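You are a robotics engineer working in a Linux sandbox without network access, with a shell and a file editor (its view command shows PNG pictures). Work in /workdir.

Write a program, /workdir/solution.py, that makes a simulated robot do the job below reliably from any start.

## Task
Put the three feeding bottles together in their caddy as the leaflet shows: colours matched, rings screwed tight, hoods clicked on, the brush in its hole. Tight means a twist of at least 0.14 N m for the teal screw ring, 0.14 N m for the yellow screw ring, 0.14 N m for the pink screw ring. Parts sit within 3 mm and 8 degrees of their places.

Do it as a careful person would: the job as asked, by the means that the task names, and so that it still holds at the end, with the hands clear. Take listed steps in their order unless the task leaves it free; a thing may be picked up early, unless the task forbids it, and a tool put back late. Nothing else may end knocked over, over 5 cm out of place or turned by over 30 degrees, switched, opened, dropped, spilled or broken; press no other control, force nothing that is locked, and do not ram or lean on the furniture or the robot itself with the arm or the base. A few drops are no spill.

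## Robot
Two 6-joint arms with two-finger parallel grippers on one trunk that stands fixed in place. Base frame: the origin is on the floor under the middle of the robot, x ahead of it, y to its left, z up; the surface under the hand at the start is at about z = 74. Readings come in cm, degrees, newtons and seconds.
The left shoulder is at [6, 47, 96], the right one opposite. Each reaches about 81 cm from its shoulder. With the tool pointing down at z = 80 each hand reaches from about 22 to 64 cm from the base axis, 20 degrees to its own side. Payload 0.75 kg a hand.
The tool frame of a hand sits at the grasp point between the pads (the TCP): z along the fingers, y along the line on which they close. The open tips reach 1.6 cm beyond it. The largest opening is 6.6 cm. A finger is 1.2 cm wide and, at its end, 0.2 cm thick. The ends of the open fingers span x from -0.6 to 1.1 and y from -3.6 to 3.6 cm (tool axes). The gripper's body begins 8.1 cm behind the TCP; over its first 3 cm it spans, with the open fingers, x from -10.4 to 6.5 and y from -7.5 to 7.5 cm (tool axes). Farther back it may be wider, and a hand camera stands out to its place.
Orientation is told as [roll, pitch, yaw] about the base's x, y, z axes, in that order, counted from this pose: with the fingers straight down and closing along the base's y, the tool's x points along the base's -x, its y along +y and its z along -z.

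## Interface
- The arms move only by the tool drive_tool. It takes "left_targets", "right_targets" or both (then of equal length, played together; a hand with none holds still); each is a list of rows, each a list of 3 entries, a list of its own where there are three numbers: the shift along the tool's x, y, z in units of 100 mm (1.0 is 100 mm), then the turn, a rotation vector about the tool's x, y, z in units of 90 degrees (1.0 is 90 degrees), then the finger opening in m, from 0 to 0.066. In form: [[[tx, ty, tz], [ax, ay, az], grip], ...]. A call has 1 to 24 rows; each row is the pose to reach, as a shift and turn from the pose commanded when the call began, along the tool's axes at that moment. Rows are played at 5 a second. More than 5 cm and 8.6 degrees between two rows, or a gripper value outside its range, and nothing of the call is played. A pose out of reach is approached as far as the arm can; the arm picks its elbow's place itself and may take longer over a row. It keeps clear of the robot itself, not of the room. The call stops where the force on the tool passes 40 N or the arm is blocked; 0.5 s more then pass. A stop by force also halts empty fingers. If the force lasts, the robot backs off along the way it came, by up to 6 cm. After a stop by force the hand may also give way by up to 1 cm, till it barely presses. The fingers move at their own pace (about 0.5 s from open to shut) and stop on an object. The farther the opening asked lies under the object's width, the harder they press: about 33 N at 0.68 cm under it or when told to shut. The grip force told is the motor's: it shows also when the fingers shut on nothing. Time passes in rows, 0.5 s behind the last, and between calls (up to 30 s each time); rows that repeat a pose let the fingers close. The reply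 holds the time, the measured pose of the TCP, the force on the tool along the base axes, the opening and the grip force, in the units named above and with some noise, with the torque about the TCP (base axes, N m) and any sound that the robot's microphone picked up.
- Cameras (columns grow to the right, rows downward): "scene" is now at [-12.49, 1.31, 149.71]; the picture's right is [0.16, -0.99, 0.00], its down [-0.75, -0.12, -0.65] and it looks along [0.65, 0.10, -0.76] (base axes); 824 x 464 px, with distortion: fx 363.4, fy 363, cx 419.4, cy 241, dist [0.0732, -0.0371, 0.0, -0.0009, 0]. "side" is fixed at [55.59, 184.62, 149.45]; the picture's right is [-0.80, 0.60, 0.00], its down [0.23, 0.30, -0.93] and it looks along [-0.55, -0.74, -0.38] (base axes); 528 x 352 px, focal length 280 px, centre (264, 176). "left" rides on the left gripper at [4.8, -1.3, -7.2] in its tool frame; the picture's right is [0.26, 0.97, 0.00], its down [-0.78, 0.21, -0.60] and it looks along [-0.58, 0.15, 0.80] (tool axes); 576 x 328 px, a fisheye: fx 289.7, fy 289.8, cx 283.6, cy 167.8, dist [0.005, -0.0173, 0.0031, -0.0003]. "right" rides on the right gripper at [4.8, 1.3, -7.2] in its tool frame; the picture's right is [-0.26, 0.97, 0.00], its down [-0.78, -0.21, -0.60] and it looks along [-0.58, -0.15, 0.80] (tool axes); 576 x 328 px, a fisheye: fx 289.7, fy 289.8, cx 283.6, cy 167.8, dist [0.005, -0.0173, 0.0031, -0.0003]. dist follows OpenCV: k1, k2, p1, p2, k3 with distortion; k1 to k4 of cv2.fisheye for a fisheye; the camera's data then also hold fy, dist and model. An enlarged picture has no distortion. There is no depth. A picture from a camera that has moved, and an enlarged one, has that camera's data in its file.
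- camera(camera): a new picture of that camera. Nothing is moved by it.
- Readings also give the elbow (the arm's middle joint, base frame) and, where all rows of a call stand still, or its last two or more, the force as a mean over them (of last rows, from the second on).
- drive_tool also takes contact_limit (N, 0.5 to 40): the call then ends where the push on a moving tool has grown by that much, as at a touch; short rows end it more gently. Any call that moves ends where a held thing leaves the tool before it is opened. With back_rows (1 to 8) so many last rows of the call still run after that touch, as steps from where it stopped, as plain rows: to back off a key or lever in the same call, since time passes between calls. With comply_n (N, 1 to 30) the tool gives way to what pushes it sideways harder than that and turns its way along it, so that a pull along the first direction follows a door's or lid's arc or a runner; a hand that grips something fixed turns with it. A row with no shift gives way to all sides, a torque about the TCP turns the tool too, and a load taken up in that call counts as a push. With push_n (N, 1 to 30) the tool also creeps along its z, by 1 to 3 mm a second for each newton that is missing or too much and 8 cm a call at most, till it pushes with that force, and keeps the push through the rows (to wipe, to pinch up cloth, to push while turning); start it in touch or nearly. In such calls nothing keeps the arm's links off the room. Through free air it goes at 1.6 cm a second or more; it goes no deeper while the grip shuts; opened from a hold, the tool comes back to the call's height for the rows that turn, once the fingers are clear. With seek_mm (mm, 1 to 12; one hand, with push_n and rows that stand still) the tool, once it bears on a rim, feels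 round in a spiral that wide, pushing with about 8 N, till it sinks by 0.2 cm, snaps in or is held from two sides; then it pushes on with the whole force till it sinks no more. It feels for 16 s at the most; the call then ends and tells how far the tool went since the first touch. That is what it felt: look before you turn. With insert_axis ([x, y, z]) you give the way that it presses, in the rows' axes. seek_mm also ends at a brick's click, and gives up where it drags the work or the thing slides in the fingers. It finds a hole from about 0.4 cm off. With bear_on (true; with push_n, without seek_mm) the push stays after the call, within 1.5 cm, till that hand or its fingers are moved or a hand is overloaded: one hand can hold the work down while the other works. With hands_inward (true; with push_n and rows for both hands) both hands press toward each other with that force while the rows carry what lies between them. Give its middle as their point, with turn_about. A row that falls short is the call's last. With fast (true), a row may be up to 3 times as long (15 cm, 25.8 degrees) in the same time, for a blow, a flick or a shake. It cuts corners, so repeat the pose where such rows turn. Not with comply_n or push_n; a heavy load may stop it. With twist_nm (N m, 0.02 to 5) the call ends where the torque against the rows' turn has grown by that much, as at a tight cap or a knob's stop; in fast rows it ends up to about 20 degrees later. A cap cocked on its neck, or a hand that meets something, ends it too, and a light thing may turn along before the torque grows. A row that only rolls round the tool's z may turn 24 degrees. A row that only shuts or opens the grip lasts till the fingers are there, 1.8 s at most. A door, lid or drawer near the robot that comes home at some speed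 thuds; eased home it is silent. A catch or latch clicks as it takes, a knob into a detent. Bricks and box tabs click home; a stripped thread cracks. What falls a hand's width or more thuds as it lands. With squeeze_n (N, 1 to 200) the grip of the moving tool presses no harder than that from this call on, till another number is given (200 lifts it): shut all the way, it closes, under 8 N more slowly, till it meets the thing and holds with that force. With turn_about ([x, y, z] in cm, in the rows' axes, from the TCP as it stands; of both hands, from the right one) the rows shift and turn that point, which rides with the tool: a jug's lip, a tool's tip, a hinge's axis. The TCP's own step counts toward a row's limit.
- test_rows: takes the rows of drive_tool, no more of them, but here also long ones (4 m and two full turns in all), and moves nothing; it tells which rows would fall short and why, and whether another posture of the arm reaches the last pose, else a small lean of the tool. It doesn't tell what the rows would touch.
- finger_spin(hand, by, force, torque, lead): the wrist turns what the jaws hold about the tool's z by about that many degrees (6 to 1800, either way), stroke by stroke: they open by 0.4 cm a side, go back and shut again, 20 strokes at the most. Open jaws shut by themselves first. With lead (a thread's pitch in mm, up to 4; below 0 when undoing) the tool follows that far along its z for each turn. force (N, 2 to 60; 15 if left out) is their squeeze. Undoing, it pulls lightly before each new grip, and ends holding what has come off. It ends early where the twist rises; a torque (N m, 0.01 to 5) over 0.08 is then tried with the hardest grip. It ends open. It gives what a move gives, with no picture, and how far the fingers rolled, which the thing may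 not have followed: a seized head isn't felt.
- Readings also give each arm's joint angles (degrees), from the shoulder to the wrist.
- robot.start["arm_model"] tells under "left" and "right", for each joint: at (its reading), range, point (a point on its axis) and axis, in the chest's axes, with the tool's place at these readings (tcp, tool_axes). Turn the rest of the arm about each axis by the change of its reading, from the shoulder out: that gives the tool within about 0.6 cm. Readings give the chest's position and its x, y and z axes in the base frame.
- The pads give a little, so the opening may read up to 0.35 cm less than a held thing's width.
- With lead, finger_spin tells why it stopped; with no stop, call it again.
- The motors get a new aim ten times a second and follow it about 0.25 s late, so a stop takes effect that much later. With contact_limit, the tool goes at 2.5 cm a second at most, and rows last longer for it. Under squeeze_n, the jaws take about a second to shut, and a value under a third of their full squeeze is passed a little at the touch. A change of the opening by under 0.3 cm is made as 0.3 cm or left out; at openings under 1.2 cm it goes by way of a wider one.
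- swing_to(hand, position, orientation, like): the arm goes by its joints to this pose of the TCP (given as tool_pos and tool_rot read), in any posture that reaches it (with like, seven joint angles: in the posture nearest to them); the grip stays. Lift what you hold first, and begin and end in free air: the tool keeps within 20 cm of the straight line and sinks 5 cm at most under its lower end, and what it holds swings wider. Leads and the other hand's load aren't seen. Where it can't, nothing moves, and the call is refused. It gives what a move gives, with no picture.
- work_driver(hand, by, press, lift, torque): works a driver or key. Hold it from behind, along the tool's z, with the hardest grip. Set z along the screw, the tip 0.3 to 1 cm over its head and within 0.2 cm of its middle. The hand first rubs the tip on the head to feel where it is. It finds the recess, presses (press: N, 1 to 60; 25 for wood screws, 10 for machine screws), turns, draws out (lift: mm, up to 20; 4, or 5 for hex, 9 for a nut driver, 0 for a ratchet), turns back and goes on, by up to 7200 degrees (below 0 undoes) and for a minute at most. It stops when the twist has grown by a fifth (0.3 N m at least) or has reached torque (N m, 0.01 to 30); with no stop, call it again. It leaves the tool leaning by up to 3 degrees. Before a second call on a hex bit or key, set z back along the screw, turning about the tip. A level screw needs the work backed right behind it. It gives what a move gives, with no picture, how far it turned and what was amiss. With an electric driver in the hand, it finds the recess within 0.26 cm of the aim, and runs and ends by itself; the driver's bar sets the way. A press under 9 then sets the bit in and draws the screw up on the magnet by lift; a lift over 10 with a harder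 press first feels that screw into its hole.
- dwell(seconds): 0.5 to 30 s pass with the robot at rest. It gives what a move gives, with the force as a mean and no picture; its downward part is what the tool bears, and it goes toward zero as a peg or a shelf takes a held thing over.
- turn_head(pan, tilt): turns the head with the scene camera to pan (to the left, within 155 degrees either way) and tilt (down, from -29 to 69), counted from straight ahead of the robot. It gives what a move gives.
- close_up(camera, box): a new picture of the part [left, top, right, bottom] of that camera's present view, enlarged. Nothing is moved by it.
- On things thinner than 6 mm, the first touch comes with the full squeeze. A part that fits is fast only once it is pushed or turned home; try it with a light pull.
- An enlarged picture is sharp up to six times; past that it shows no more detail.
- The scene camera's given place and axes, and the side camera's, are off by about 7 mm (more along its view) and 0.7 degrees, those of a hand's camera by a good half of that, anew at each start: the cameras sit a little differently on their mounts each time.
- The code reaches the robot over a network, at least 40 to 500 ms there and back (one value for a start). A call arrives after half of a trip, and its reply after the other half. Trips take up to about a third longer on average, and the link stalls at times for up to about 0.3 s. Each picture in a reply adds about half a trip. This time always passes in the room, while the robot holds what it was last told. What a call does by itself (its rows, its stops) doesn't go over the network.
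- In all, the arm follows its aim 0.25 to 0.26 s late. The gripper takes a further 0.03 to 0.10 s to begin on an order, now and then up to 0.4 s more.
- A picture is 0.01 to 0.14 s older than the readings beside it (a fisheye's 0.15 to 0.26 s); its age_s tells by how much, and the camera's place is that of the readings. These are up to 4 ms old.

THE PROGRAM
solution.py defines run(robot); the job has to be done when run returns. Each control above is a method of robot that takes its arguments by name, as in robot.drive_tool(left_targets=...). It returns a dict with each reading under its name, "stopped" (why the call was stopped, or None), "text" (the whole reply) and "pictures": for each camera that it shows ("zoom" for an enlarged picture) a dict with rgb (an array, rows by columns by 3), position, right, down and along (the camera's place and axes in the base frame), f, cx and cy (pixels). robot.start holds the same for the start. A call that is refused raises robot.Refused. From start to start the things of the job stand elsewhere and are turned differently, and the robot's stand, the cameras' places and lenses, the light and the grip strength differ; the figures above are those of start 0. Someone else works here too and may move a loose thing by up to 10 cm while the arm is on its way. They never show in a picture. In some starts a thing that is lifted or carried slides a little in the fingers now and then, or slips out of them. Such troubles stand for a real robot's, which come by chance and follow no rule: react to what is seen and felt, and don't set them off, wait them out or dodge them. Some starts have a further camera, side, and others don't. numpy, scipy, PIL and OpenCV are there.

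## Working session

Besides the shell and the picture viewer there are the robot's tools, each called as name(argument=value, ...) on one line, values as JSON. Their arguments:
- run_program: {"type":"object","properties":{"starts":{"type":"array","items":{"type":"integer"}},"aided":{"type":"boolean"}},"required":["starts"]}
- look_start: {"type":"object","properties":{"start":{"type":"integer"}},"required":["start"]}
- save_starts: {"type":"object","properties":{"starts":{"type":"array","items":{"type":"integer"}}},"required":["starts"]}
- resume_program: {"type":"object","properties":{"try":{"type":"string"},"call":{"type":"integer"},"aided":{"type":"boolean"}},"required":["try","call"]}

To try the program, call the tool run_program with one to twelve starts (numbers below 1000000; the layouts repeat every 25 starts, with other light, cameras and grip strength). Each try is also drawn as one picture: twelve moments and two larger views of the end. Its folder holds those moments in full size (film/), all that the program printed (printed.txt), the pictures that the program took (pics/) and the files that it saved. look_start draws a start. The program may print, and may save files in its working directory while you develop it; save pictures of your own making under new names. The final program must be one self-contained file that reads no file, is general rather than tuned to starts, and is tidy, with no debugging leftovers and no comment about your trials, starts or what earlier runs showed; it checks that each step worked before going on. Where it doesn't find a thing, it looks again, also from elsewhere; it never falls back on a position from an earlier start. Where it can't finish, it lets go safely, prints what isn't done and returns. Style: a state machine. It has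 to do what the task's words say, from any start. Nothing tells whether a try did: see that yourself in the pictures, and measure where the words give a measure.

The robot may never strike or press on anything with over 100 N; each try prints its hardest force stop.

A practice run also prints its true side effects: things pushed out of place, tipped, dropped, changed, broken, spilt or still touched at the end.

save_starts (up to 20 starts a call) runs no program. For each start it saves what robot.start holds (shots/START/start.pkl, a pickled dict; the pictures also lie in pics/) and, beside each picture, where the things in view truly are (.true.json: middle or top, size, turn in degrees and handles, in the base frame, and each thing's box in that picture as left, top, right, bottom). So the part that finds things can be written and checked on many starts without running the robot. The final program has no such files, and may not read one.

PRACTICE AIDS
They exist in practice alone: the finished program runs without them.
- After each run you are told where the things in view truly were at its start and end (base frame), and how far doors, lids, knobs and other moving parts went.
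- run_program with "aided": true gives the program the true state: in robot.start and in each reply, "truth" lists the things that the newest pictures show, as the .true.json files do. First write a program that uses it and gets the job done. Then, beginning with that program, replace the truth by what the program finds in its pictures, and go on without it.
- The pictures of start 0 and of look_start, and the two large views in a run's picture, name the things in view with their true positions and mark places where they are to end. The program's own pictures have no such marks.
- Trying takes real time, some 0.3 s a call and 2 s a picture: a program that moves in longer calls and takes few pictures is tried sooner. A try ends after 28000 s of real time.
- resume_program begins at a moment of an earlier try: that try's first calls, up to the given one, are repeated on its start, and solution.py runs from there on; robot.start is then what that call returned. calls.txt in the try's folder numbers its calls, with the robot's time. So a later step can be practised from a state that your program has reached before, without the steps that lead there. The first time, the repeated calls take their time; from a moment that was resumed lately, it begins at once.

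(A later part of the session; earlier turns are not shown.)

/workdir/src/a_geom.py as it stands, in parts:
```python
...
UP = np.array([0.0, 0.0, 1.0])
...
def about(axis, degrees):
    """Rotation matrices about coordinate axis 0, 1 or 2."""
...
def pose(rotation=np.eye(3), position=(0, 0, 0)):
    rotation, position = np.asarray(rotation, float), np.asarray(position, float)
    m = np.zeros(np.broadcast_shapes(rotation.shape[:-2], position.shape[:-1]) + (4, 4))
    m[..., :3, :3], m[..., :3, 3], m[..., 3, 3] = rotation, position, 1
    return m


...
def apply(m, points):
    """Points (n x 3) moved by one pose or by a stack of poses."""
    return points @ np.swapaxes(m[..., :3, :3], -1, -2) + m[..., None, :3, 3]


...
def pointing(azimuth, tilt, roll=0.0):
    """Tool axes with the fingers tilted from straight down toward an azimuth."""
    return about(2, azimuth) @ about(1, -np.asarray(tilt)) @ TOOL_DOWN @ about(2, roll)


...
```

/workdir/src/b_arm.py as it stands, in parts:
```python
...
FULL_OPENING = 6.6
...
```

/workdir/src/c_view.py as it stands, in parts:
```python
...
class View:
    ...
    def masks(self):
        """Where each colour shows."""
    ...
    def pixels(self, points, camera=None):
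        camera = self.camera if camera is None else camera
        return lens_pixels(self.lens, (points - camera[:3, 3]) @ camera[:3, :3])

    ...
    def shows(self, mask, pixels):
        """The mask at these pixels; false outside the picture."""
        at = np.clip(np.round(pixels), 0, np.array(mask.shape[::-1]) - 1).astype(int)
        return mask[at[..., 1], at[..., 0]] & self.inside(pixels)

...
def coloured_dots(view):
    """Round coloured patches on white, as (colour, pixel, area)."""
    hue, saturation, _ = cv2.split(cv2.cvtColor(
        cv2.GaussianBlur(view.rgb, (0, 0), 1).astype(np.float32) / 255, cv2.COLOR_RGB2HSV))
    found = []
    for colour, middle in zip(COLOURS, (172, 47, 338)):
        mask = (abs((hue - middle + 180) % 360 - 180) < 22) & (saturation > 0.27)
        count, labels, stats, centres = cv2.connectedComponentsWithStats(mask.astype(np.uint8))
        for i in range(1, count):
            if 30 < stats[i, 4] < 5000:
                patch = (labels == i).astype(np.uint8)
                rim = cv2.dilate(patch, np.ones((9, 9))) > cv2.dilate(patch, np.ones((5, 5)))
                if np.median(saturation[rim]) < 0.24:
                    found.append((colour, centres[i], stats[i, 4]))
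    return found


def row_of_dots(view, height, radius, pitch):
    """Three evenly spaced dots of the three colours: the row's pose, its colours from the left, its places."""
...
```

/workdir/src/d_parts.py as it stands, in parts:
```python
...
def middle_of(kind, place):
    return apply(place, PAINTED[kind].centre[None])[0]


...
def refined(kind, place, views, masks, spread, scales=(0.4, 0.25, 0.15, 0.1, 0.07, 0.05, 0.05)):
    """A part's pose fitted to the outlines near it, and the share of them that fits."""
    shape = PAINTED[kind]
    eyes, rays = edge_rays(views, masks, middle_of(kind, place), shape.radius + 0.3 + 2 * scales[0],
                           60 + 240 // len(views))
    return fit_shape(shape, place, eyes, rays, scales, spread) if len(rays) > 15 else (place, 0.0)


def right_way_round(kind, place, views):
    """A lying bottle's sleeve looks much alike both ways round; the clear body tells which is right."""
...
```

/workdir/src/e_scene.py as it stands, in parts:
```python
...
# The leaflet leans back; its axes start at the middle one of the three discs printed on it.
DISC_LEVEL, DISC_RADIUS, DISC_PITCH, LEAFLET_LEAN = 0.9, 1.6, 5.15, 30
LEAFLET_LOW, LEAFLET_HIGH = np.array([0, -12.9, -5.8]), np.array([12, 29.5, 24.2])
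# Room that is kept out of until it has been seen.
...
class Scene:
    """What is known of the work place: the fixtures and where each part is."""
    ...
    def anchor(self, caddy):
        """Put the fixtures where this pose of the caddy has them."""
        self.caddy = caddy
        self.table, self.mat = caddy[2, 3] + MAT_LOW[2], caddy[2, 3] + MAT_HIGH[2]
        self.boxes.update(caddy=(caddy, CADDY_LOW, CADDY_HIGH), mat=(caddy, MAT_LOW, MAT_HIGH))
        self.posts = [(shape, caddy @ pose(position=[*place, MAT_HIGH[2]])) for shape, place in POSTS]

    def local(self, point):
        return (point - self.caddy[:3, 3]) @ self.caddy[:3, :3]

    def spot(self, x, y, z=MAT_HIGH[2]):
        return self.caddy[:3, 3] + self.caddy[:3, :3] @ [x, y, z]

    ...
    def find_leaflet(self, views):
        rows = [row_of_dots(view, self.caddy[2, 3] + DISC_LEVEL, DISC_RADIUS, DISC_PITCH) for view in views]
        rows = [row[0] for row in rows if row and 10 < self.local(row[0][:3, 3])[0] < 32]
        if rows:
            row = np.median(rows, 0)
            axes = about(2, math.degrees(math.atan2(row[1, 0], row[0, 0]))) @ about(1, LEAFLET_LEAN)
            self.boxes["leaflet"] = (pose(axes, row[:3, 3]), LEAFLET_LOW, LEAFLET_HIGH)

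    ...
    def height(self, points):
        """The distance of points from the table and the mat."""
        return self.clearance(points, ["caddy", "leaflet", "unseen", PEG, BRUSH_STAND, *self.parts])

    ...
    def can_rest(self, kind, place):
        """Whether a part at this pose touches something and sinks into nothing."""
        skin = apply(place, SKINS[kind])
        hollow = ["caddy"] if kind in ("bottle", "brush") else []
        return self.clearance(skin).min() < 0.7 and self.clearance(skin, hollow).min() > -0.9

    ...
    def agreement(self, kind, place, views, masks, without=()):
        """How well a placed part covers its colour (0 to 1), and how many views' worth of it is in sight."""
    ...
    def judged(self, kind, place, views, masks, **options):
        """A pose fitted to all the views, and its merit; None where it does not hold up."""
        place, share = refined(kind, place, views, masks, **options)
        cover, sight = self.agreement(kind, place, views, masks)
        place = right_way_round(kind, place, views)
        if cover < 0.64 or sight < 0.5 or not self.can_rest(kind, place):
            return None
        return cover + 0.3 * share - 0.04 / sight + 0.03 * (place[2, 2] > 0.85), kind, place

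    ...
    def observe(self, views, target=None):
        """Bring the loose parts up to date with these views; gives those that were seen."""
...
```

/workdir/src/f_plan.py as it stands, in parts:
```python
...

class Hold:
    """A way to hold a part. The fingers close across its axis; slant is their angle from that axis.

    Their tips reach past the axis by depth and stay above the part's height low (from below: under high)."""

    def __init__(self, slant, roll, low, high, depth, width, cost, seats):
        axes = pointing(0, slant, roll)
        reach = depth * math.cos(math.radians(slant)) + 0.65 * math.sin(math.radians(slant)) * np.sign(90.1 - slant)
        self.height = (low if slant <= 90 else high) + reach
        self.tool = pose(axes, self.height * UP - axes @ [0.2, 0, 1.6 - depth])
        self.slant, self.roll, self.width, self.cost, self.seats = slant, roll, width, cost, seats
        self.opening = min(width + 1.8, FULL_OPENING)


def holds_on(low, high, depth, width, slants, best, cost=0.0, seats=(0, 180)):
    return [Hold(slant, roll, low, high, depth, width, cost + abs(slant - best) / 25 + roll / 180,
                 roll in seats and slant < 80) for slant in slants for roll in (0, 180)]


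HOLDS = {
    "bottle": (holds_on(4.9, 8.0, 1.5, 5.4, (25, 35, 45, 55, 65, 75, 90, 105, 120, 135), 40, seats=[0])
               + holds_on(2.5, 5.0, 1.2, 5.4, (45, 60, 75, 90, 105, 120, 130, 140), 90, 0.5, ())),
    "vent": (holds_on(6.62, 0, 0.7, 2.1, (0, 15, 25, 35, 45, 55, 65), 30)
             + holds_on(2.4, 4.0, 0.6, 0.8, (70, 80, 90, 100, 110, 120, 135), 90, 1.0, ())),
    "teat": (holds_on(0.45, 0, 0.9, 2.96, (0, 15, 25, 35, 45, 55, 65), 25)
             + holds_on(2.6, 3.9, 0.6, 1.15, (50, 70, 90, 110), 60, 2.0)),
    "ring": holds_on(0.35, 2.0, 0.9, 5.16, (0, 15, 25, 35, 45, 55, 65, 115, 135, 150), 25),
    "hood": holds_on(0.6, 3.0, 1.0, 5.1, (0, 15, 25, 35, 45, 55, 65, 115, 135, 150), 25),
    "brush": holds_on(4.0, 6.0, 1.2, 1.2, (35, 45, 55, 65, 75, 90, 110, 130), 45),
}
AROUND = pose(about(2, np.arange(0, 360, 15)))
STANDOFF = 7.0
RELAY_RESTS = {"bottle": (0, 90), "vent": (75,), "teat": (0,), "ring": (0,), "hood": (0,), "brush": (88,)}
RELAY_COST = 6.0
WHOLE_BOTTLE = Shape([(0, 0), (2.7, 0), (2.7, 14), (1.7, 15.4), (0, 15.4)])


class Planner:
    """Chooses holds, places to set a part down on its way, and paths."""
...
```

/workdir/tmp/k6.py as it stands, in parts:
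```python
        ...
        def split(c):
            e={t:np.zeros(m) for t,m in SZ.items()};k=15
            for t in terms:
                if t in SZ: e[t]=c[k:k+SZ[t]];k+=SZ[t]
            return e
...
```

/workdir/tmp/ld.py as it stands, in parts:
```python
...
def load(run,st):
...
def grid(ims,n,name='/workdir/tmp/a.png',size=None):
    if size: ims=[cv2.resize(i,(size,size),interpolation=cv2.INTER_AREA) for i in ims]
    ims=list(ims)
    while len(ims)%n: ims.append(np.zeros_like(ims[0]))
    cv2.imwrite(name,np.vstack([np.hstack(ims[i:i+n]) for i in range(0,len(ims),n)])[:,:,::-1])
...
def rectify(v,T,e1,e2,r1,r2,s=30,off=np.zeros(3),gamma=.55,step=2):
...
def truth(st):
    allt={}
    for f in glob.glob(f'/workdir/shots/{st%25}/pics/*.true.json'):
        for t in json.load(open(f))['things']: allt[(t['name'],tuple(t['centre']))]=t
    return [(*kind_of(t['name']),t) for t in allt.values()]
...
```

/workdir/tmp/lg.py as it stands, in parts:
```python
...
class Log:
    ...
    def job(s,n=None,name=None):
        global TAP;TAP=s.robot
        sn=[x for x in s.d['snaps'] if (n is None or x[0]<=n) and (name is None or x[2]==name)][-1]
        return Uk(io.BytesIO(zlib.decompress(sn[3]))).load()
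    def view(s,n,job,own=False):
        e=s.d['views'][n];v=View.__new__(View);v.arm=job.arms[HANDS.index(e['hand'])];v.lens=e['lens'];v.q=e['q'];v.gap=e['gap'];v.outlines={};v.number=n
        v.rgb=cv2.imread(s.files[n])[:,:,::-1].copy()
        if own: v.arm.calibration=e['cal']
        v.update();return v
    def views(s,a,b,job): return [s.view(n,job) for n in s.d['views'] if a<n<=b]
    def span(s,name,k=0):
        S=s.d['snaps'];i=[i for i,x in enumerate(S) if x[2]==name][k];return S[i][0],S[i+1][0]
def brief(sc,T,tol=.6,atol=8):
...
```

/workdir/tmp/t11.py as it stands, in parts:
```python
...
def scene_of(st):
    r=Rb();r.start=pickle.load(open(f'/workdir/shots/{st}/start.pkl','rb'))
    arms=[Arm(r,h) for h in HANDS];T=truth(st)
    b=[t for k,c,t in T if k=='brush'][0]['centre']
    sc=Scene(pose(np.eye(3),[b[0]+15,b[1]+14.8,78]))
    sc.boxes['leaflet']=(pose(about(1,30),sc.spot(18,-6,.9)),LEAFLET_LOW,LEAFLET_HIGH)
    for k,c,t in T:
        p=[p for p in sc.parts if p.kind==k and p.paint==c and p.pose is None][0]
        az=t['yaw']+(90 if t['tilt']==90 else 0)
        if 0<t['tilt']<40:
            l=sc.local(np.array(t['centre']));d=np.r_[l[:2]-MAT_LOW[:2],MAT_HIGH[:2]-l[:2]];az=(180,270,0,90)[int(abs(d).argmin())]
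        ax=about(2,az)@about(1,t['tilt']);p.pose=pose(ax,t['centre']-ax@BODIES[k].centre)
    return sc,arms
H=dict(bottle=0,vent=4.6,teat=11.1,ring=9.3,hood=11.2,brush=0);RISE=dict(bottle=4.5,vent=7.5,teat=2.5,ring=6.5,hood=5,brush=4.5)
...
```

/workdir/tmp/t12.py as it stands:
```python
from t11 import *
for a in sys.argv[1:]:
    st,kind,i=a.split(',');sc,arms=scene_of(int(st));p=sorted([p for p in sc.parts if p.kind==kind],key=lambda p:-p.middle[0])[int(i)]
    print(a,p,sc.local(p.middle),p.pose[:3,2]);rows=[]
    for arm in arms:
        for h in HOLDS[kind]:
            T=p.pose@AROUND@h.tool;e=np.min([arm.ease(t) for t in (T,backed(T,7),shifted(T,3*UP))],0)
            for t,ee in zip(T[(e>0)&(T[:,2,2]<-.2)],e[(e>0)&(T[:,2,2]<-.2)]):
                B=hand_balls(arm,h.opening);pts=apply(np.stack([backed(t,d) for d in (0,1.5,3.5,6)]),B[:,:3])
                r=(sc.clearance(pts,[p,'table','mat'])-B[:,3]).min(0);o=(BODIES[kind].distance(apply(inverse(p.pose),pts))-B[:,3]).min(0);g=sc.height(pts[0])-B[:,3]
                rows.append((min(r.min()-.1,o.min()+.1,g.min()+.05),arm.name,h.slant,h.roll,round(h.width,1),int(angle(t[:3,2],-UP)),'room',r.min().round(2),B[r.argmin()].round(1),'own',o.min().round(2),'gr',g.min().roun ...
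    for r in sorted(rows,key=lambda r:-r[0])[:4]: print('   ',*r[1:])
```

View /workdir/tmp/a.png

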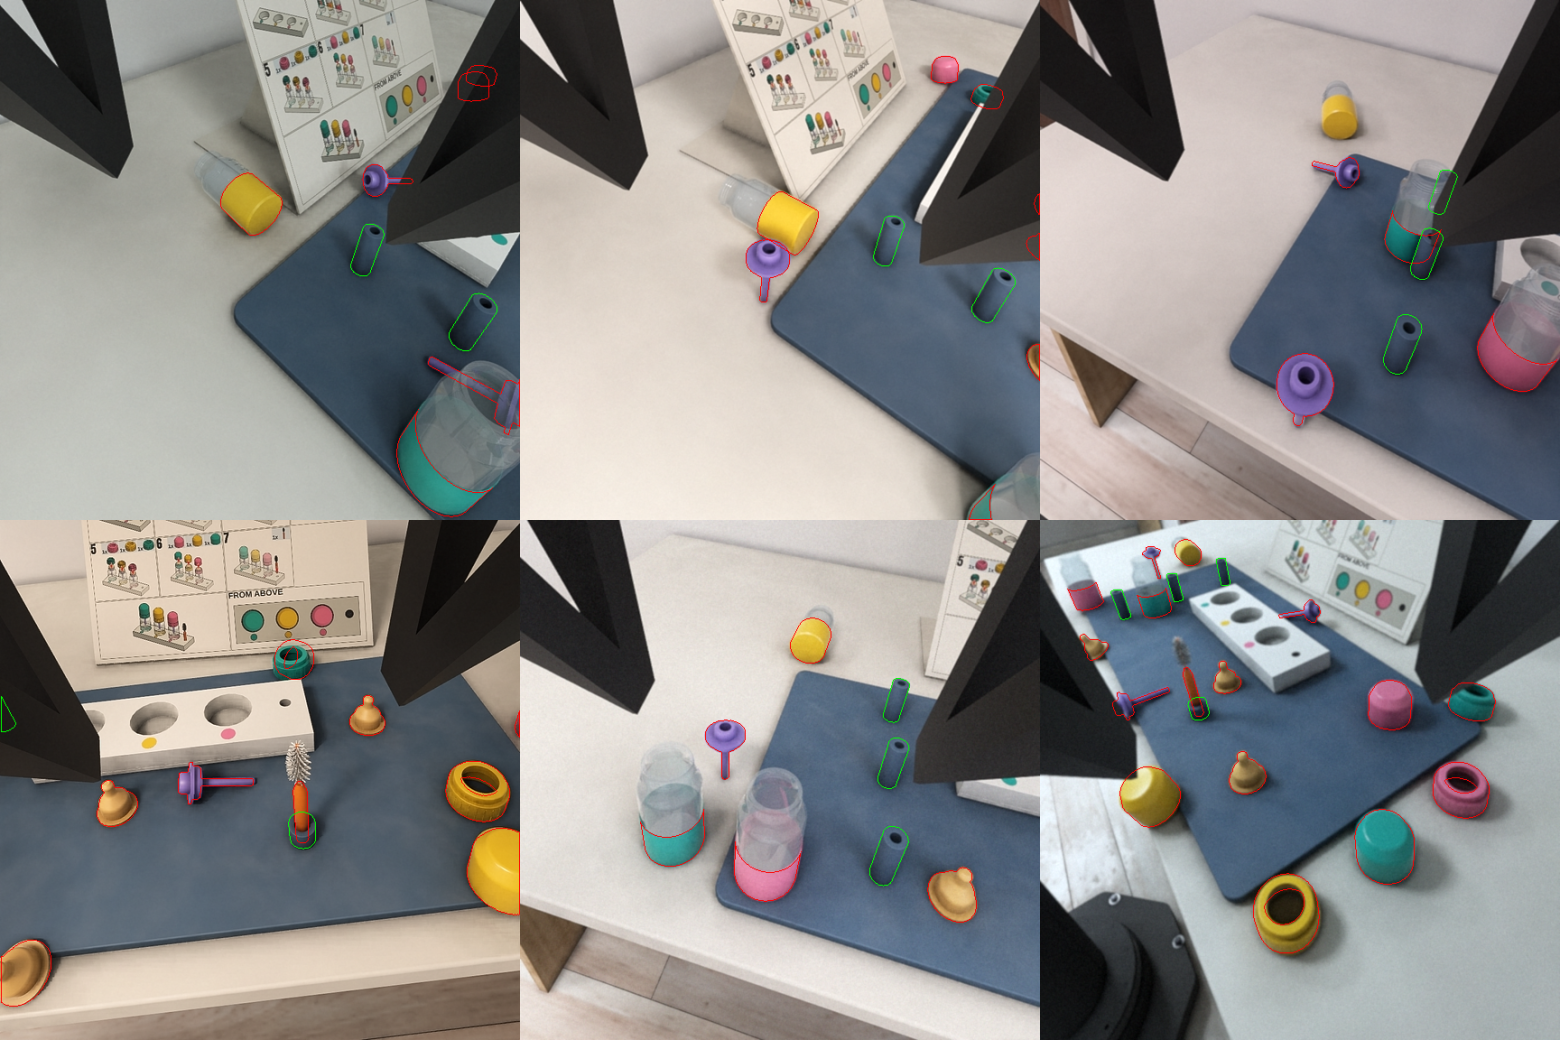

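```bash
cd /workdir/tmp; cat > t14.py <<'E'
from lg import *
ims=[]
for st in (0,5):
    L=Log(8,st);j=L.job();V=L.views(*L.span('survey'),j);lf=j.scene.boxes['leaflet'][0]
    print(st,[(v.number,j.scene.local(r[0][:3,3]).round(1),round(np.degrees(np.arctan2(r[0][1,0],r[0][0,0])))) for v in V for r in [row_of_dots(v,78.9,DISC_RADIUS,DISC_PITCH)] if r])
    P=apply(lf,np.array([[0,y,z] for y in range(-12,30,3) for z in range(-5,24,3)],float))
    for v in sorted(V,key=lambda v:-v.shows(~v.blind,v.pixels(P)).sum())[:2]:
        ims.append(rectify(v,lf,[0,-1,0],[0,0,1],(-33,16),(-8,26),s=16,step=5,gamma=1))
grid(ims,2)
E
export OMP_NUM_THREADS=1 OPENBLAS_NUM_THREADS=1; python3 t14.py
```

```text
0 [(98, array([ 16.6, -11. ,   0.8]), 1), (104, array([53.1, 23.3,  0.8]), 1), (114, array([ 16.3, -11.3,   0.8]), 0), (117, array([ 16.4, -11.2,   0.8]), 0), (127, array([41.4, 15.4,  0.8]), 0), (130, array([53.5, 13.2,  0.8]), 0), (140, array([ 16.4, -10.4,   0.8]), 0), (143, array([ 32.4, -13.5,   0.8]), 0)]
5 [(103, array([ 22.6, -17. ,   0.8]), 12), (106, array([ 22.7, -16.9,   0.8]), 12), (109, array([ 22.7, -17. ,   0.8]), 12), (115, array([54.8, 13.4,  0.8]), 12), (122, array([ 22.4, -16.6,   0.8]), 11), (128, array([ 22.5, -16.6,   0.8]), 11), (131, array([ 22.6, -16.9,   0.8]), 12), (134, array([ 45.9, -11.4,   0.8]), 12), (140, array([57.7, -9.2,  0.8]), 12)]
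```

View /workdir/tmp/a.png

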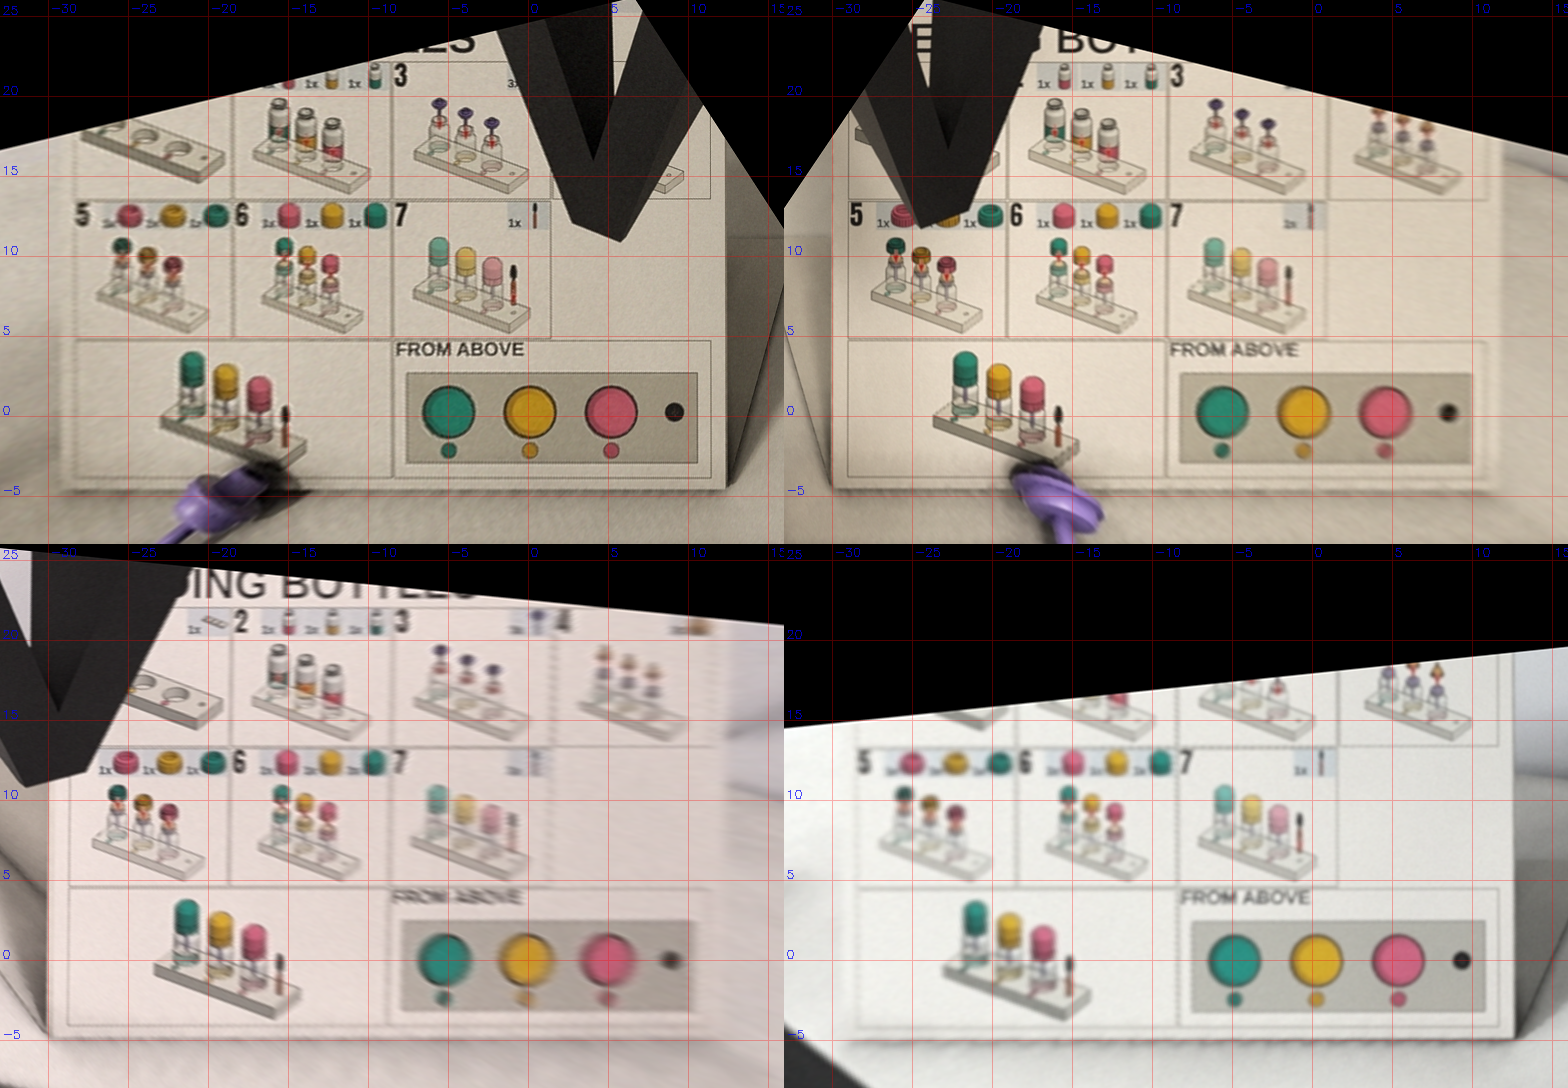

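```bash
cd /workdir; python3 - <<'E'
p='src/c_view.py';s=open(p).read()
s=s.replace('''    hue, saturation, _ = cv2.split(cv2.cvtColor(
        cv2.GaussianBlur(view.rgb, (0, 0), 1).astype(np.float32) / 255, cv2.COLOR_RGB2HSV))
''','''    hue, saturation, _ = view.hsv
''')
open(p,'w').write(s)
p='src/e_scene.py';s=open(p).read()
s=s.replace("LEAFLET_LEAN = 0.9, 1.6, 5.15, 30","LEAFLET_LEAN = 1.15, 1.6, 5.1, 29").replace("np.array([0, -12.9, -5.8]), np.array([12, 29.5, 24.2])","np.array([0, -12.4, -5.8]), np.array([12, 29.8, 25.0])").replace("[0] < 32]","[0] < 29]")
open(p,'w').write(s)
E
cd tmp; cat > t15.py <<'E'
from lg import *
import time
dbg=[a for a in sys.argv[1:] if not a.isdigit()]
oj=Scene.judged
def jd(self,kind,place,views,masks,**o):
    r=oj(self,kind,place,views,masks,**o)
    if dbg and any(m is v.masks[dbg[0]] or (m&v.masks[dbg[0]]).any() for m,v in zip(masks,views)):
        P,sh=refined(kind,place,views,masks,**o);Q=right_way_round(kind,P,views)
        if self.local(P[:3,3])[0]<float(dbg[2]) and abs(P[1,3]-float(dbg[1]))<6: print('  ',kind,middle_of(kind,place),place[:3,2],middle_of(kind,P),P[:3,2],round(sh,2),np.array(self.agreement(kind,P,views,masks)),Q is P,self.can_rest(kind,Q),r and round(r[0],2))
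    return r
Scene.judged=jd
for st in [int(a) for a in sys.argv[1:] if a.isdigit()]:
    L=Log(8,st);j=L.job(name='survey');V=L.views(*L.span('survey'),j);sc=j.scene;t0=time.time()
    sc.boxes.pop('unseen');sc.find_leaflet(V);sc.observe(V)
    print(st,round(time.time()-t0),brief(sc,truth(st)),sc.local(sc.boxes['leaflet'][0][:3,3]),flush=True)
    pickle.dump((sc.caddy,sc.boxes,[p.pose for p in sc.parts]),open(f'sc{st}.pkl','wb'))
E
export OMP_NUM_THREADS=1 OPENBLAS_NUM_THREADS=1; python3 t15.py 3 & python3 t15.py 5 yellow 35. 30.; wait
```

```text
3 21 off [-0.18 -0.34]  [ 17.61 -17.44   1.15]
   bottle [70.21 34.36 76.83] [-0.89 -0.44 -0.08] [70.02 34.26 76.75] [-0.92 -0.4  -0.03] 0.23 [0.75 6.  ] False True 0.81
   hood [70.46 34.39 76.78] [-0.91 -0.42 -0.06] [70.32 34.53 76.79] [-0.92 -0.39 -0.03] 0.25 [0.83 6.03] True True 0.9
   ring [69.31 33.98 76.75] [ 0.93  0.37 -0.01] [69.32 33.92 76.74] [0.92 0.38 0.01] 0.31 [0.78 6.21] True True 0.87
   hood [69.72 35.84 76.24] [-0.15  0.06  0.99] [69.9  35.43 76.37] [-0.2   0.18  0.96] 0.15 [0.75 6.02] True True 0.82
   hood [69.6  34.65 76.21] [ 0.08  0.02 -1.  ] [69.59 34.34 76.29] [ 0.13  0.05 -0.99] 0.21 [0.8  6.13] True True 0.86
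   hood [70.   34.63 76.69] [0.93 0.37 0.  ] [69.98 34.28 76.78] [0.94 0.35 0.02] 0.3 [0.83 6.17] True True 0.91
   bottle [70.52 34.83 76.41] [ 0.1  -0.02  0.99] [70.48 34.75 76.55] [ 0.1  -0.01  0.99] 0.15 [0.68 6.07] True True 0.75
   bottle [69.46 34.06 76.84] [-0.33  0.94  0.12] [69.87 34.32 76.41] [-0.37  0.92  0.09] 0.17 [0.73 6.27] False False None
   ring [69.96 34.57 75.52] [-0.    0.04 -1.  ] [69.82 34.38 75.78] [ 0.07  0.05 -1.  ] 0.18 [0.71 6.14] True True 0.76
   ring [69.31 34.09 76.75] [ 0.94  0.35 -0.02] [69.3  33.97 76.73] [0.93 0.36 0.01] 0.33 [0.78 6.21] True True 0.87
   hood [70.33 34.69 76.28] [ 0.05 -0.01  1.  ] [70.25 34.6  76.48] [ 0.07 -0.03  1.  ] 0.15 [0.76 6.06] True True 0.83
   hood [69.67 34.25 76.23] [-0.06  0.02 -1.  ] [69.63 34.25 76.32] [ 0.04  0.05 -1.  ] 0.19 [0.8  6.14] True True 0.85
   hood [70.02 34.46 76.73] [ 0.9   0.44 -0.03] [69.99 34.24 76.8 ] [0.92 0.38 0.  ] 0.3 [0.83 6.17] True True 0.91
   ring [69.26 33.53 76.74] [ 0.92  0.39 -0.  ] [69.35 33.84 76.73] [0.91 0.42 0.  ] 0.34 [0.77 6.22] True True 0.86
   hood [69.62 34.53 76.22] [ 0.1   0.01 -1.  ] [69.59 34.3  76.3 ] [ 0.15  0.04 -0.99] 0.21 [0.8  6.14] True True 0.85
   hood [70.05 34.04 76.7 ] [0.93 0.36 0.03] [70.04 34.17 76.73] [0.91 0.41 0.01] 0.3 [0.83 6.18] True True 0.91
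   bottle [70.21 34.36 76.83] [-0.89 -0.44 -0.08] [70.02 34.26 76.75] [-0.92 -0.4  -0.03] 0.23 [0.75 6.  ] False True 0.81
   hood [70.46 34.39 76.78] [-0.91 -0.42 -0.06] [70.32 34.53 76.79] [-0.92 -0.39 -0.03] 0.25 [0.83 6.03] True True 0.9
   ring [69.31 33.98 76.75] [ 0.93  0.37 -0.01] [69.32 33.92 76.74] [0.92 0.38 0.01] 0.31 [0.78 6.21] True True 0.87
   hood [69.72 35.84 76.24] [-0.15  0.06  0.99] [69.9  35.43 76.37] [-0.2   0.18  0.96] 0.15 [0.75 6.02] True True 0.82
   hood [69.6  34.65 76.21] [ 0.08  0.02 -1.  ] [69.59 34.34 76.29] [ 0.13  0.05 -0.99] 0.21 [0.8  6.13] True True 0.86
   hood [70.   34.63 76.69] [0.93 0.37 0.  ] [69.98 34.28 76.78] [0.94 0.35 0.02] 0.3 [0.83 6.17] True True 0.91
   bottle [70.52 34.83 76.41] [ 0.1  -0.02  0.99] [70.48 34.75 76.55] [ 0.1  -0.01  0.99] 0.15 [0.68 6.07] True True 0.75
   bottle [69.46 34.06 76.84] [-0.33  0.94  0.12] [69.87 34.32 76.41] [-0.37  0.92  0.09] 0.17 [0.73 6.27] False False None
   ring [69.96 34.57 75.52] [-0.    0.04 -1.  ] [69.82 34.38 75.78] [ 0.07  0.05 -1.  ] 0.18 [0.71 6.14] True True 0.76
   ring [69.31 34.09 76.75] [ 0.94  0.35 -0.02] [69.3  33.97 76.73] [0.93 0.36 0.01] 0.33 [0.78 6.21] True True 0.87
   hood [70.33 34.69 76.28] [ 0.05 -0.01  1.  ] [70.25 34.6  76.48] [ 0.07 -0.03  1.  ] 0.15 [0.76 6.06] True True 0.83
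   hood [69.67 34.25 76.23] [-0.06  0.02 -1.  ] [69.63 34.25 76.32] [ 0.04  0.05 -1.  ] 0.19 [0.8  6.14] True True 0.85
   hood [70.02 34.46 76.73] [ 0.9   0.44 -0.03] [69.99 34.24 76.8 ] [0.92 0.38 0.  ] 0.3 [0.83 6.17] True True 0.91
   ring [69.26 33.53 76.74] [ 0.92  0.39 -0.  ] [69.35 33.84 76.73] [0.91 0.42 0.  ] 0.34 [0.77 6.22] True True 0.86
   hood [69.62 34.53 76.22] [ 0.1   0.01 -1.  ] [69.59 34.3  76.3 ] [ 0.15  0.04 -0.99] 0.21 [0.8  6.14] True True 0.85
   hood [70.05 34.04 76.7 ] [0.93 0.36 0.03] [70.04 34.17 76.73] [0.91 0.41 0.01] 0.3 [0.83 6.18] True True 0.91
5 28 off [ 0.6  -0.13] yellow bottle: LOST [ 22.28 -16.8    1.15]
```

```bash
cd /workdir; python3 - <<'E'
p='src/e_scene.py';s=open(p).read()
s=s.replace('''        cover, sight = self.agreement(kind, place, views, masks)
        place = right_way_round(kind, place, views)
''','''        turned = right_way_round(kind, place, views)
        if turned is not place:
            place, share = refined(kind, turned, views, masks, **options)
        cover, sight = self.agreement(kind, place, views, masks)
''')
open(p,'w').write(s)
E
cd tmp;export OMP_NUM_THREADS=1 OPENBLAS_NUM_THREADS=1; python3 t15.py 0 1 2 3 4 5 & python3 t15.py 6 7 8 9 10 11; wait
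```

```text
6 20 off [0.85 0.26] yellow ring: [ 0.1 -0.1 -0.1] 10/19 [ 20.28 -10.4    1.15]
0 23 off [-0.3   0.25]  [ 16.25 -11.01   1.15]
7 20 off [-0.29  0.01] tan teat: [ 0.5 -0.2 -0.2] 8/22 [ 22.4  -13.6    1.15]
1 21 off [-0.23 -0.24]  [18.63 -4.12  1.15]
8 20 off [-0.01 -0.05]  [ 19.9  -10.21   1.15]
2 20 off [ 0.12 -0.06] yellow ring: [-0.  -0.  -0.2] 12/22 [ 19.41 -13.94   1.15]
9 21 off [-0.25  0.05]  [ 18.64 -17.71   1.15]
3 19 off [-0.18 -0.34]  [ 17.61 -17.44   1.15]
10 18 off [ 0.21 -0.47]  [18.61 -7.15  1.15]
4 21 off [-0.18  0.22]  [ 16.32 -10.92   1.15]
11 16 off [0.27 0.3 ]  [20.56 -4.33  1.15]
5 17 off [ 0.6  -0.13]  [ 22.28 -16.8    1.15]
```

```bash
cd /workdir; python3 - <<'E'
p='src/f_plan.py';s=open(p).read()
old=s[s.index('class Hold'):s.index('STANDOFF = 7.0')]
new='''class Hold:
    """A way to hold a part. The fingers close across its axis; slant is their angle from that axis.

    Their tips reach past the axis by depth. Where they come from the part's top they stay above its
    height low, from its bottom under high; with low equal to high they aim at that height."""

    def __init__(self, slant, roll, low, high, depth, width, play, cost, seats):
        axes = pointing(0, slant, roll)
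        reach = depth * math.cos(math.radians(slant)) + 0.65 * math.sin(math.radians(slant)) * np.sign(90.1 - slant)
        self.height = (low if slant <= 90 else high) + reach * (low != high)
        self.tool = pose(axes, self.height * UP - axes @ [0.2, 0, 1.6 - depth])
        self.slant, self.roll, self.width, self.cost, self.seats = slant, roll, width, cost, seats
        self.opening = min(width + play, FULL_OPENING)


def holds_on(low, high, depth, width, slants, best, cost=0.0, seats=(0, 180), play=1.8):
    return [Hold(slant, roll, low, high, depth, width, play, cost + abs(slant - best) / 25 + roll / 180,
                 roll in seats and slant < 80) for slant in slants for roll in (0, 180)]


STEEP = (0, 15, 25, 35, 45, 55, 65)
HOLDS = {
    "bottle": (holds_on(4.9, 8.0, 1.5, 5.4, (25, 35, 45, 55, 65, 75, 90, 105, 120, 135), 40, seats=[0])
               + holds_on(2.5, 5.0, 1.2, 5.4, (45, 60, 75, 90, 105, 120, 130, 140), 90, 0.5, ())
               + holds_on(2.0, 2.0, 0.8, 5.4, (90, 105, 120, 130, 140), 90, 2.0, (), 0.9)),
    "vent": (holds_on(6.62, 7.5, 0.7, 2.1, STEEP, 30)
             + holds_on(6.35, 6.35, 0.7, 4.0, (30, 45, 60, 75, 90, 105, 120, 135), 75, 1.0, (), 1.4)
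             + holds_on(2.4, 4.0, 0.5, 0.8, (70, 80, 90, 100, 110, 120, 135), 90, 1.5, (), 1.2)),
    "teat": (holds_on(0.45, 1.4, 0.9, 2.96, STEEP, 25)
             + holds_on(2.6, 3.9, 0.6, 1.15, (50, 70, 90, 110), 60, 2.5)),
    "ring": (holds_on(0.35, 2.0, 0.9, 5.16, STEEP + (115, 135, 150), 25)
             + holds_on(0.9, 2.0, 0.6, 5.16, STEEP[1:], 25, 2.0, play=0.9)),
    "hood": (holds_on(0.6, 3.0, 1.0, 5.1, STEEP + (115, 135, 150), 25)
             + holds_on(1.4, 3.0, 0.7, 5.1, STEEP[1:], 25, 2.0, play=0.9)),
    "brush": holds_on(4.0, 6.0, 1.2, 1.2, (35, 45, 55, 65, 75, 90, 110, 130), 45),
}
AROUND = pose(about(2, np.arange(0, 360, 10)))
'''
s=s.replace(old,new)
open(p,'w').write(s)
p='tmp/t11.py';s=open(p).read()
s=s.replace("az=t['yaw']+(90 if t['tilt']==90 else 0)","az=t['yaw']-90\n        if t['tilt']==90: az=(az+45)%180-45")
s=s.replace("    return sc,arms","""    sc.boxes.pop('unseen');sc.boxes['leaflet']=(pose(about(1,29),sc.spot(18.5,-11,1.15)),LEAFLET_LOW,LEAFLET_HIGH)
    import os
    if os.path.exists(f'sc{st}.pkl'):
        c,sc.boxes,P=pickle.load(open(f'sc{st}.pkl','rb'));sc.anchor(c)
        for p,q in zip(sc.parts,P): p.pose=q
    return sc,arms""")
open(p,'w').write(s)
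E
cd tmp;export OMP_NUM_THREADS=1 OPENBLAS_NUM_THREADS=1; python3 t11.py $(seq 0 12) > o1 & python3 t11.py $(seq 13 24) >o2; wait; cat o1 o2 | sed -E 's/ [a-z][A-Z]:[lr][0-9]+r?\([0-3]\)//g'
```

```text
0 [48.  2.] 14s pB:l45(5) pV:l25(4) pV:FAIL tR:r45(5)
1 [58.  7.] 13s [pV:l65r(12)] pB:FAIL tT:l50(5) tR:r15(7)>l25 tH:r25(6)>l25
2 [54. -8.] 19s yB:l130(15)>r65 pB:l35(7)>r25 pV:r65r(6) pV:FAIL
3 [58.  6.] 13s yB:l90(9)>l45 pB:l25(7)>r35 pV:l45(4) yR:r65(7) tR:FAIL tH:r25(6)>l25
4 [53.  7.] 13s [pV:l75(9)] yB:l120(14)>l65 pV:l65(5) tR:r25(7)>l25 tH:r25(6)>l25
5 [54. -3.] 10s yB:l120(12)>r65 pV:l65(5)
6 [54.  2.] 26s [pV:l65r(11)] pB:l25(7)>r35 pV:l35(4) pV:l90(11)>r35 tR:r25(8)>l25 tH:r55r(6)
7 [53.  2.] 15s pB:l45(8)>r35 pV:l65(5) tR:r25(6)>l25 tH:r55(4)
8 [53.  2.] 18s yB:l120r(15)>l45 pB:l35(7)>r35 pV:l55(4) pV:l45(4) tR:r55(8)
9 [53.  2.] 11s [tR:r35(15)] pB:l45(8)>r25 pV:l55(4) pV:l45(4)
10 [54.  1.] 34s pB:l25(7)>r35 pV:l45(4) pV:FAIL tR:r55(8)
11 [59.  2.] 29s yB:l45(4) pB:l25(7)>r35 pV:FAIL tR:r35(7)>l25 yR:r55(5) tH:r25(6)>l25
12 [54.  2.] 13s [pV:l35r(13)] pV:l55(4) tR:r55(8) tH:r55(4)
13 [58. -8.] 18s [pH:r25(7)] yB:l35(7)>r25 pB:l25(7)>r25 pV:l65(6) pV:l110(26)>l35r>r35 tT:l35r(4)
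14 [54. 12.] 7s yB:l120(10)>l55 pV:l65(4) pV:l55(5) tR:r25(6)>l25 yR:l45(5) tH:r25(7)>l25 yH:r55(5)
15 [54.  2.] 4s pV:l35(5) pV:l45(4) tR:FAIL
16 [54.  2.] 13s yB:l120(12)>l55 pV:l65r(9) tR:r25(6)>l25
17 [54.  7.] 4s pV:l55(5) tR:r15(7)>l25 tH:r25(6)>l25
18 [54. -8.] 17s yB:l25(7)>r35 pV:l65(6) pV:l55(4) pV:FAIL
19 [54. 12.] 5s tR:r45(9)>l25 yR:r25(7)>l25 pR:r45(5) tH:r25(6)>l25 yH:r55(6) pH:r45(4)
20 [54.  2.] 20s yB:l120(12)>l45 pV:l65(7) pV:FAIL tR:r55(7) tH:r55r(5)
21 [54.  7.] 12s [tR:r35(11)] pV:l90(10)>l35 yR:r55(5) tH:r25(6)>l25
22 [54. -3.] 36s yB:l130(12)>r65 pB:l35(7)>r25 pV:FAIL tT:l25(7)>r25
23 [58. 12.] 16s pV:l65(4) pV:l100(12)>l45 tR:r45(9)>l25 yR:r25(7)>l25 pR:r45(5) tH:r25(7)>l25 yH:l65(7)
24 [54.  2.] 16s pB:l25(7)>r35 pV:l45r(6) tR:r25(6)>l25 yR:r45(9) tH:r55(5)
```

```bash
cd /workdir/tmp; export OMP_NUM_THREADS=1 OPENBLAS_NUM_THREADS=1; sed -i 's/\[:4\]/[:3]/' t12.py; python3 t12.py 0,vent,0 2,vent,0 10,vent,0 11,vent,0 18,vent,0 20,vent,0 22,vent,0 1,bottle,2 3,ring,0 15,ring,0
```

```text
0,vent,0 purple vent [11.1   7.17 -2.29] [ 0.89 -0.44  0.11]
    left 110 0 0.8 26 room 0.89 [ 5.1 -1.3 -7.5  2.3] own 0.62 gr -0.11 [0.7 1.2 1.5 0.2]
    left 110 0 0.8 28 room 0.99 [ 5.1 -1.3 -7.5  2.3] own 0.62 gr -0.23 [0.7 1.2 1.5 0.2]
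    left 110 0 0.8 27 room 0.59 [ 5.1 -1.3 -7.5  2.3] own 0.62 gr -0.24 [ 0.7 -1.2  1.5  0.2]
2,vent,0 purple vent [ 7.83 -2.   -1.71] [-0.03  0.97  0.24]
    right 90 0 0.8 23 room -0.03 [-0.   2.1 -1.9  0.8] own 0.65 gr 0.13 [0.7 1.2 1.5 0.2]
    right 90 180 0.8 23 room -0.04 [-0.  -2.1 -1.9  0.8] own 0.65 gr 0.11 [-0.4 -1.2  1.5  0.2]
    right 100 0 0.8 30 room -0.07 [ 1.4  2.4 -3.6  1. ] own 0.64 gr 0.12 [0.7 1.2 1.5 0.2]
10,vent,0 purple vent [ 8.34 -2.9  -1.69] [ 0.6  -0.76  0.24]
11,vent,0 purple vent [ 9.45 12.8  -1.71] [-0.35 -0.9   0.25]
    left 70 180 0.8 46 room -0.98 [ 1.3  6.3 -9.2  2. ] own 0.57 gr -0.1 [-0.4  1.2  1.5  0.2]
    left 100 0 0.8 45 room -1.08 [ 0.6 -2.6 -6.3  1.8] own 0.64 gr -0.14 [ 0.7 -1.2  1.5  0.2]
    left 80 0 0.8 37 room -1.2 [ 5.1 -1.3 -7.5  2.3] own 0.64 gr -0.06 [ 0.7 -1.2  1.5  0.2]
18,vent,0 purple vent [ 8.7 13.5 -1.9] [ 0.95 -0.22  0.21]
    left 120 0 0.8 41 room -0.39 [ 5.1 -1.3 -7.5  2.3] own 0.61 gr 0.19 [0.7 1.2 1.5 0.2]
    left 120 0 0.8 43 room -0.66 [ 0.6  2.6 -6.3  1.8] own 0.61 gr 0.01 [0.7 1.2 1.5 0.2]
    left 120 180 0.8 41 room -0.95 [ -9.7   0.  -11.4   3.4] own 0.61 gr 0.15 [-0.4  1.2  1.5  0.2]
20,vent,0 purple vent [ 9.2 -3.9 -1.7] [-0.17  0.96  0.24]
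22,vent,0 purple vent [ 8.1 -2.4 -1.7] [-0.07 -0.97  0.24]
    right 55 180 2.1 27 room -0.43 [ 1.2  3.  -1.9  0.8] own 0.11 gr 0.69 [0.7 2.1 1.5 0.2]
    right 35 180 2.1 43 room -0.44 [-0.   3.  -1.9  0.8] own 0.13 gr 0.63 [0.7 2.1 1.5 0.2]
    right 45 0 2.1 35 room -0.49 [-1.2 -3.  -1.9  0.8] own 0.16 gr 0.62 [-0.4 -2.1  1.5  0.2]
1,bottle,2 pink bottle [-13.17  38.6   -1.6 ] [0.01 0.01 1.  ]
    left 55 180 5.4 55 room 1.8 [  0.    0.  -13.    4.2] own 0.61 gr 1.3 [ -9.7   0.  -11.4   3.4]
    left 55 180 5.4 55 room 1.8 [  0.    0.  -13.    4.2] own 0.61 gr 1.31 [ -9.7   0.  -11.4   3.4]
    left 55 180 5.4 55 room 1.8 [  0.    0.  -13.    4.2] own 0.61 gr 1.33 [ -9.7   0.  -11.4   3.4]
3,ring,0 teal ring [  9.99 -16.98  -1.61] [-0.03  0.06  1.  ]
    right 55 0 5.2 53 room -0.72 [ 1.4  4.5 -3.6  1. ] own 0.46 gr 0.55 [ 5.1  1.3 -7.5  2.3]
    right 55 180 5.2 53 room -1.14 [-1.6 -4.5 -3.6  1. ] own 0.46 gr -2.16 [ -9.7   0.  -11.4   3.4]
15,ring,0 teal ring [ 9.2 -7.2 -1.7] [0. 0. 1.]
    right 45 0 5.2 44 room -1.02 [ 5.1  1.3 -7.5  2.3] own 0.46 gr 0.87 [0.7 3.2 1.5 0.2]
    right 45 0 5.2 45 room -1.02 [ 5.1  1.3 -7.5  2.3] own 0.46 gr 0.87 [0.7 3.2 1.5 0.2]
    right 45 0 5.2 44 room -1.02 [ 5.1  1.3 -7.5  2.3] own 0.46 gr 0.87 [0.7 3.2 1.5 0.2]
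```

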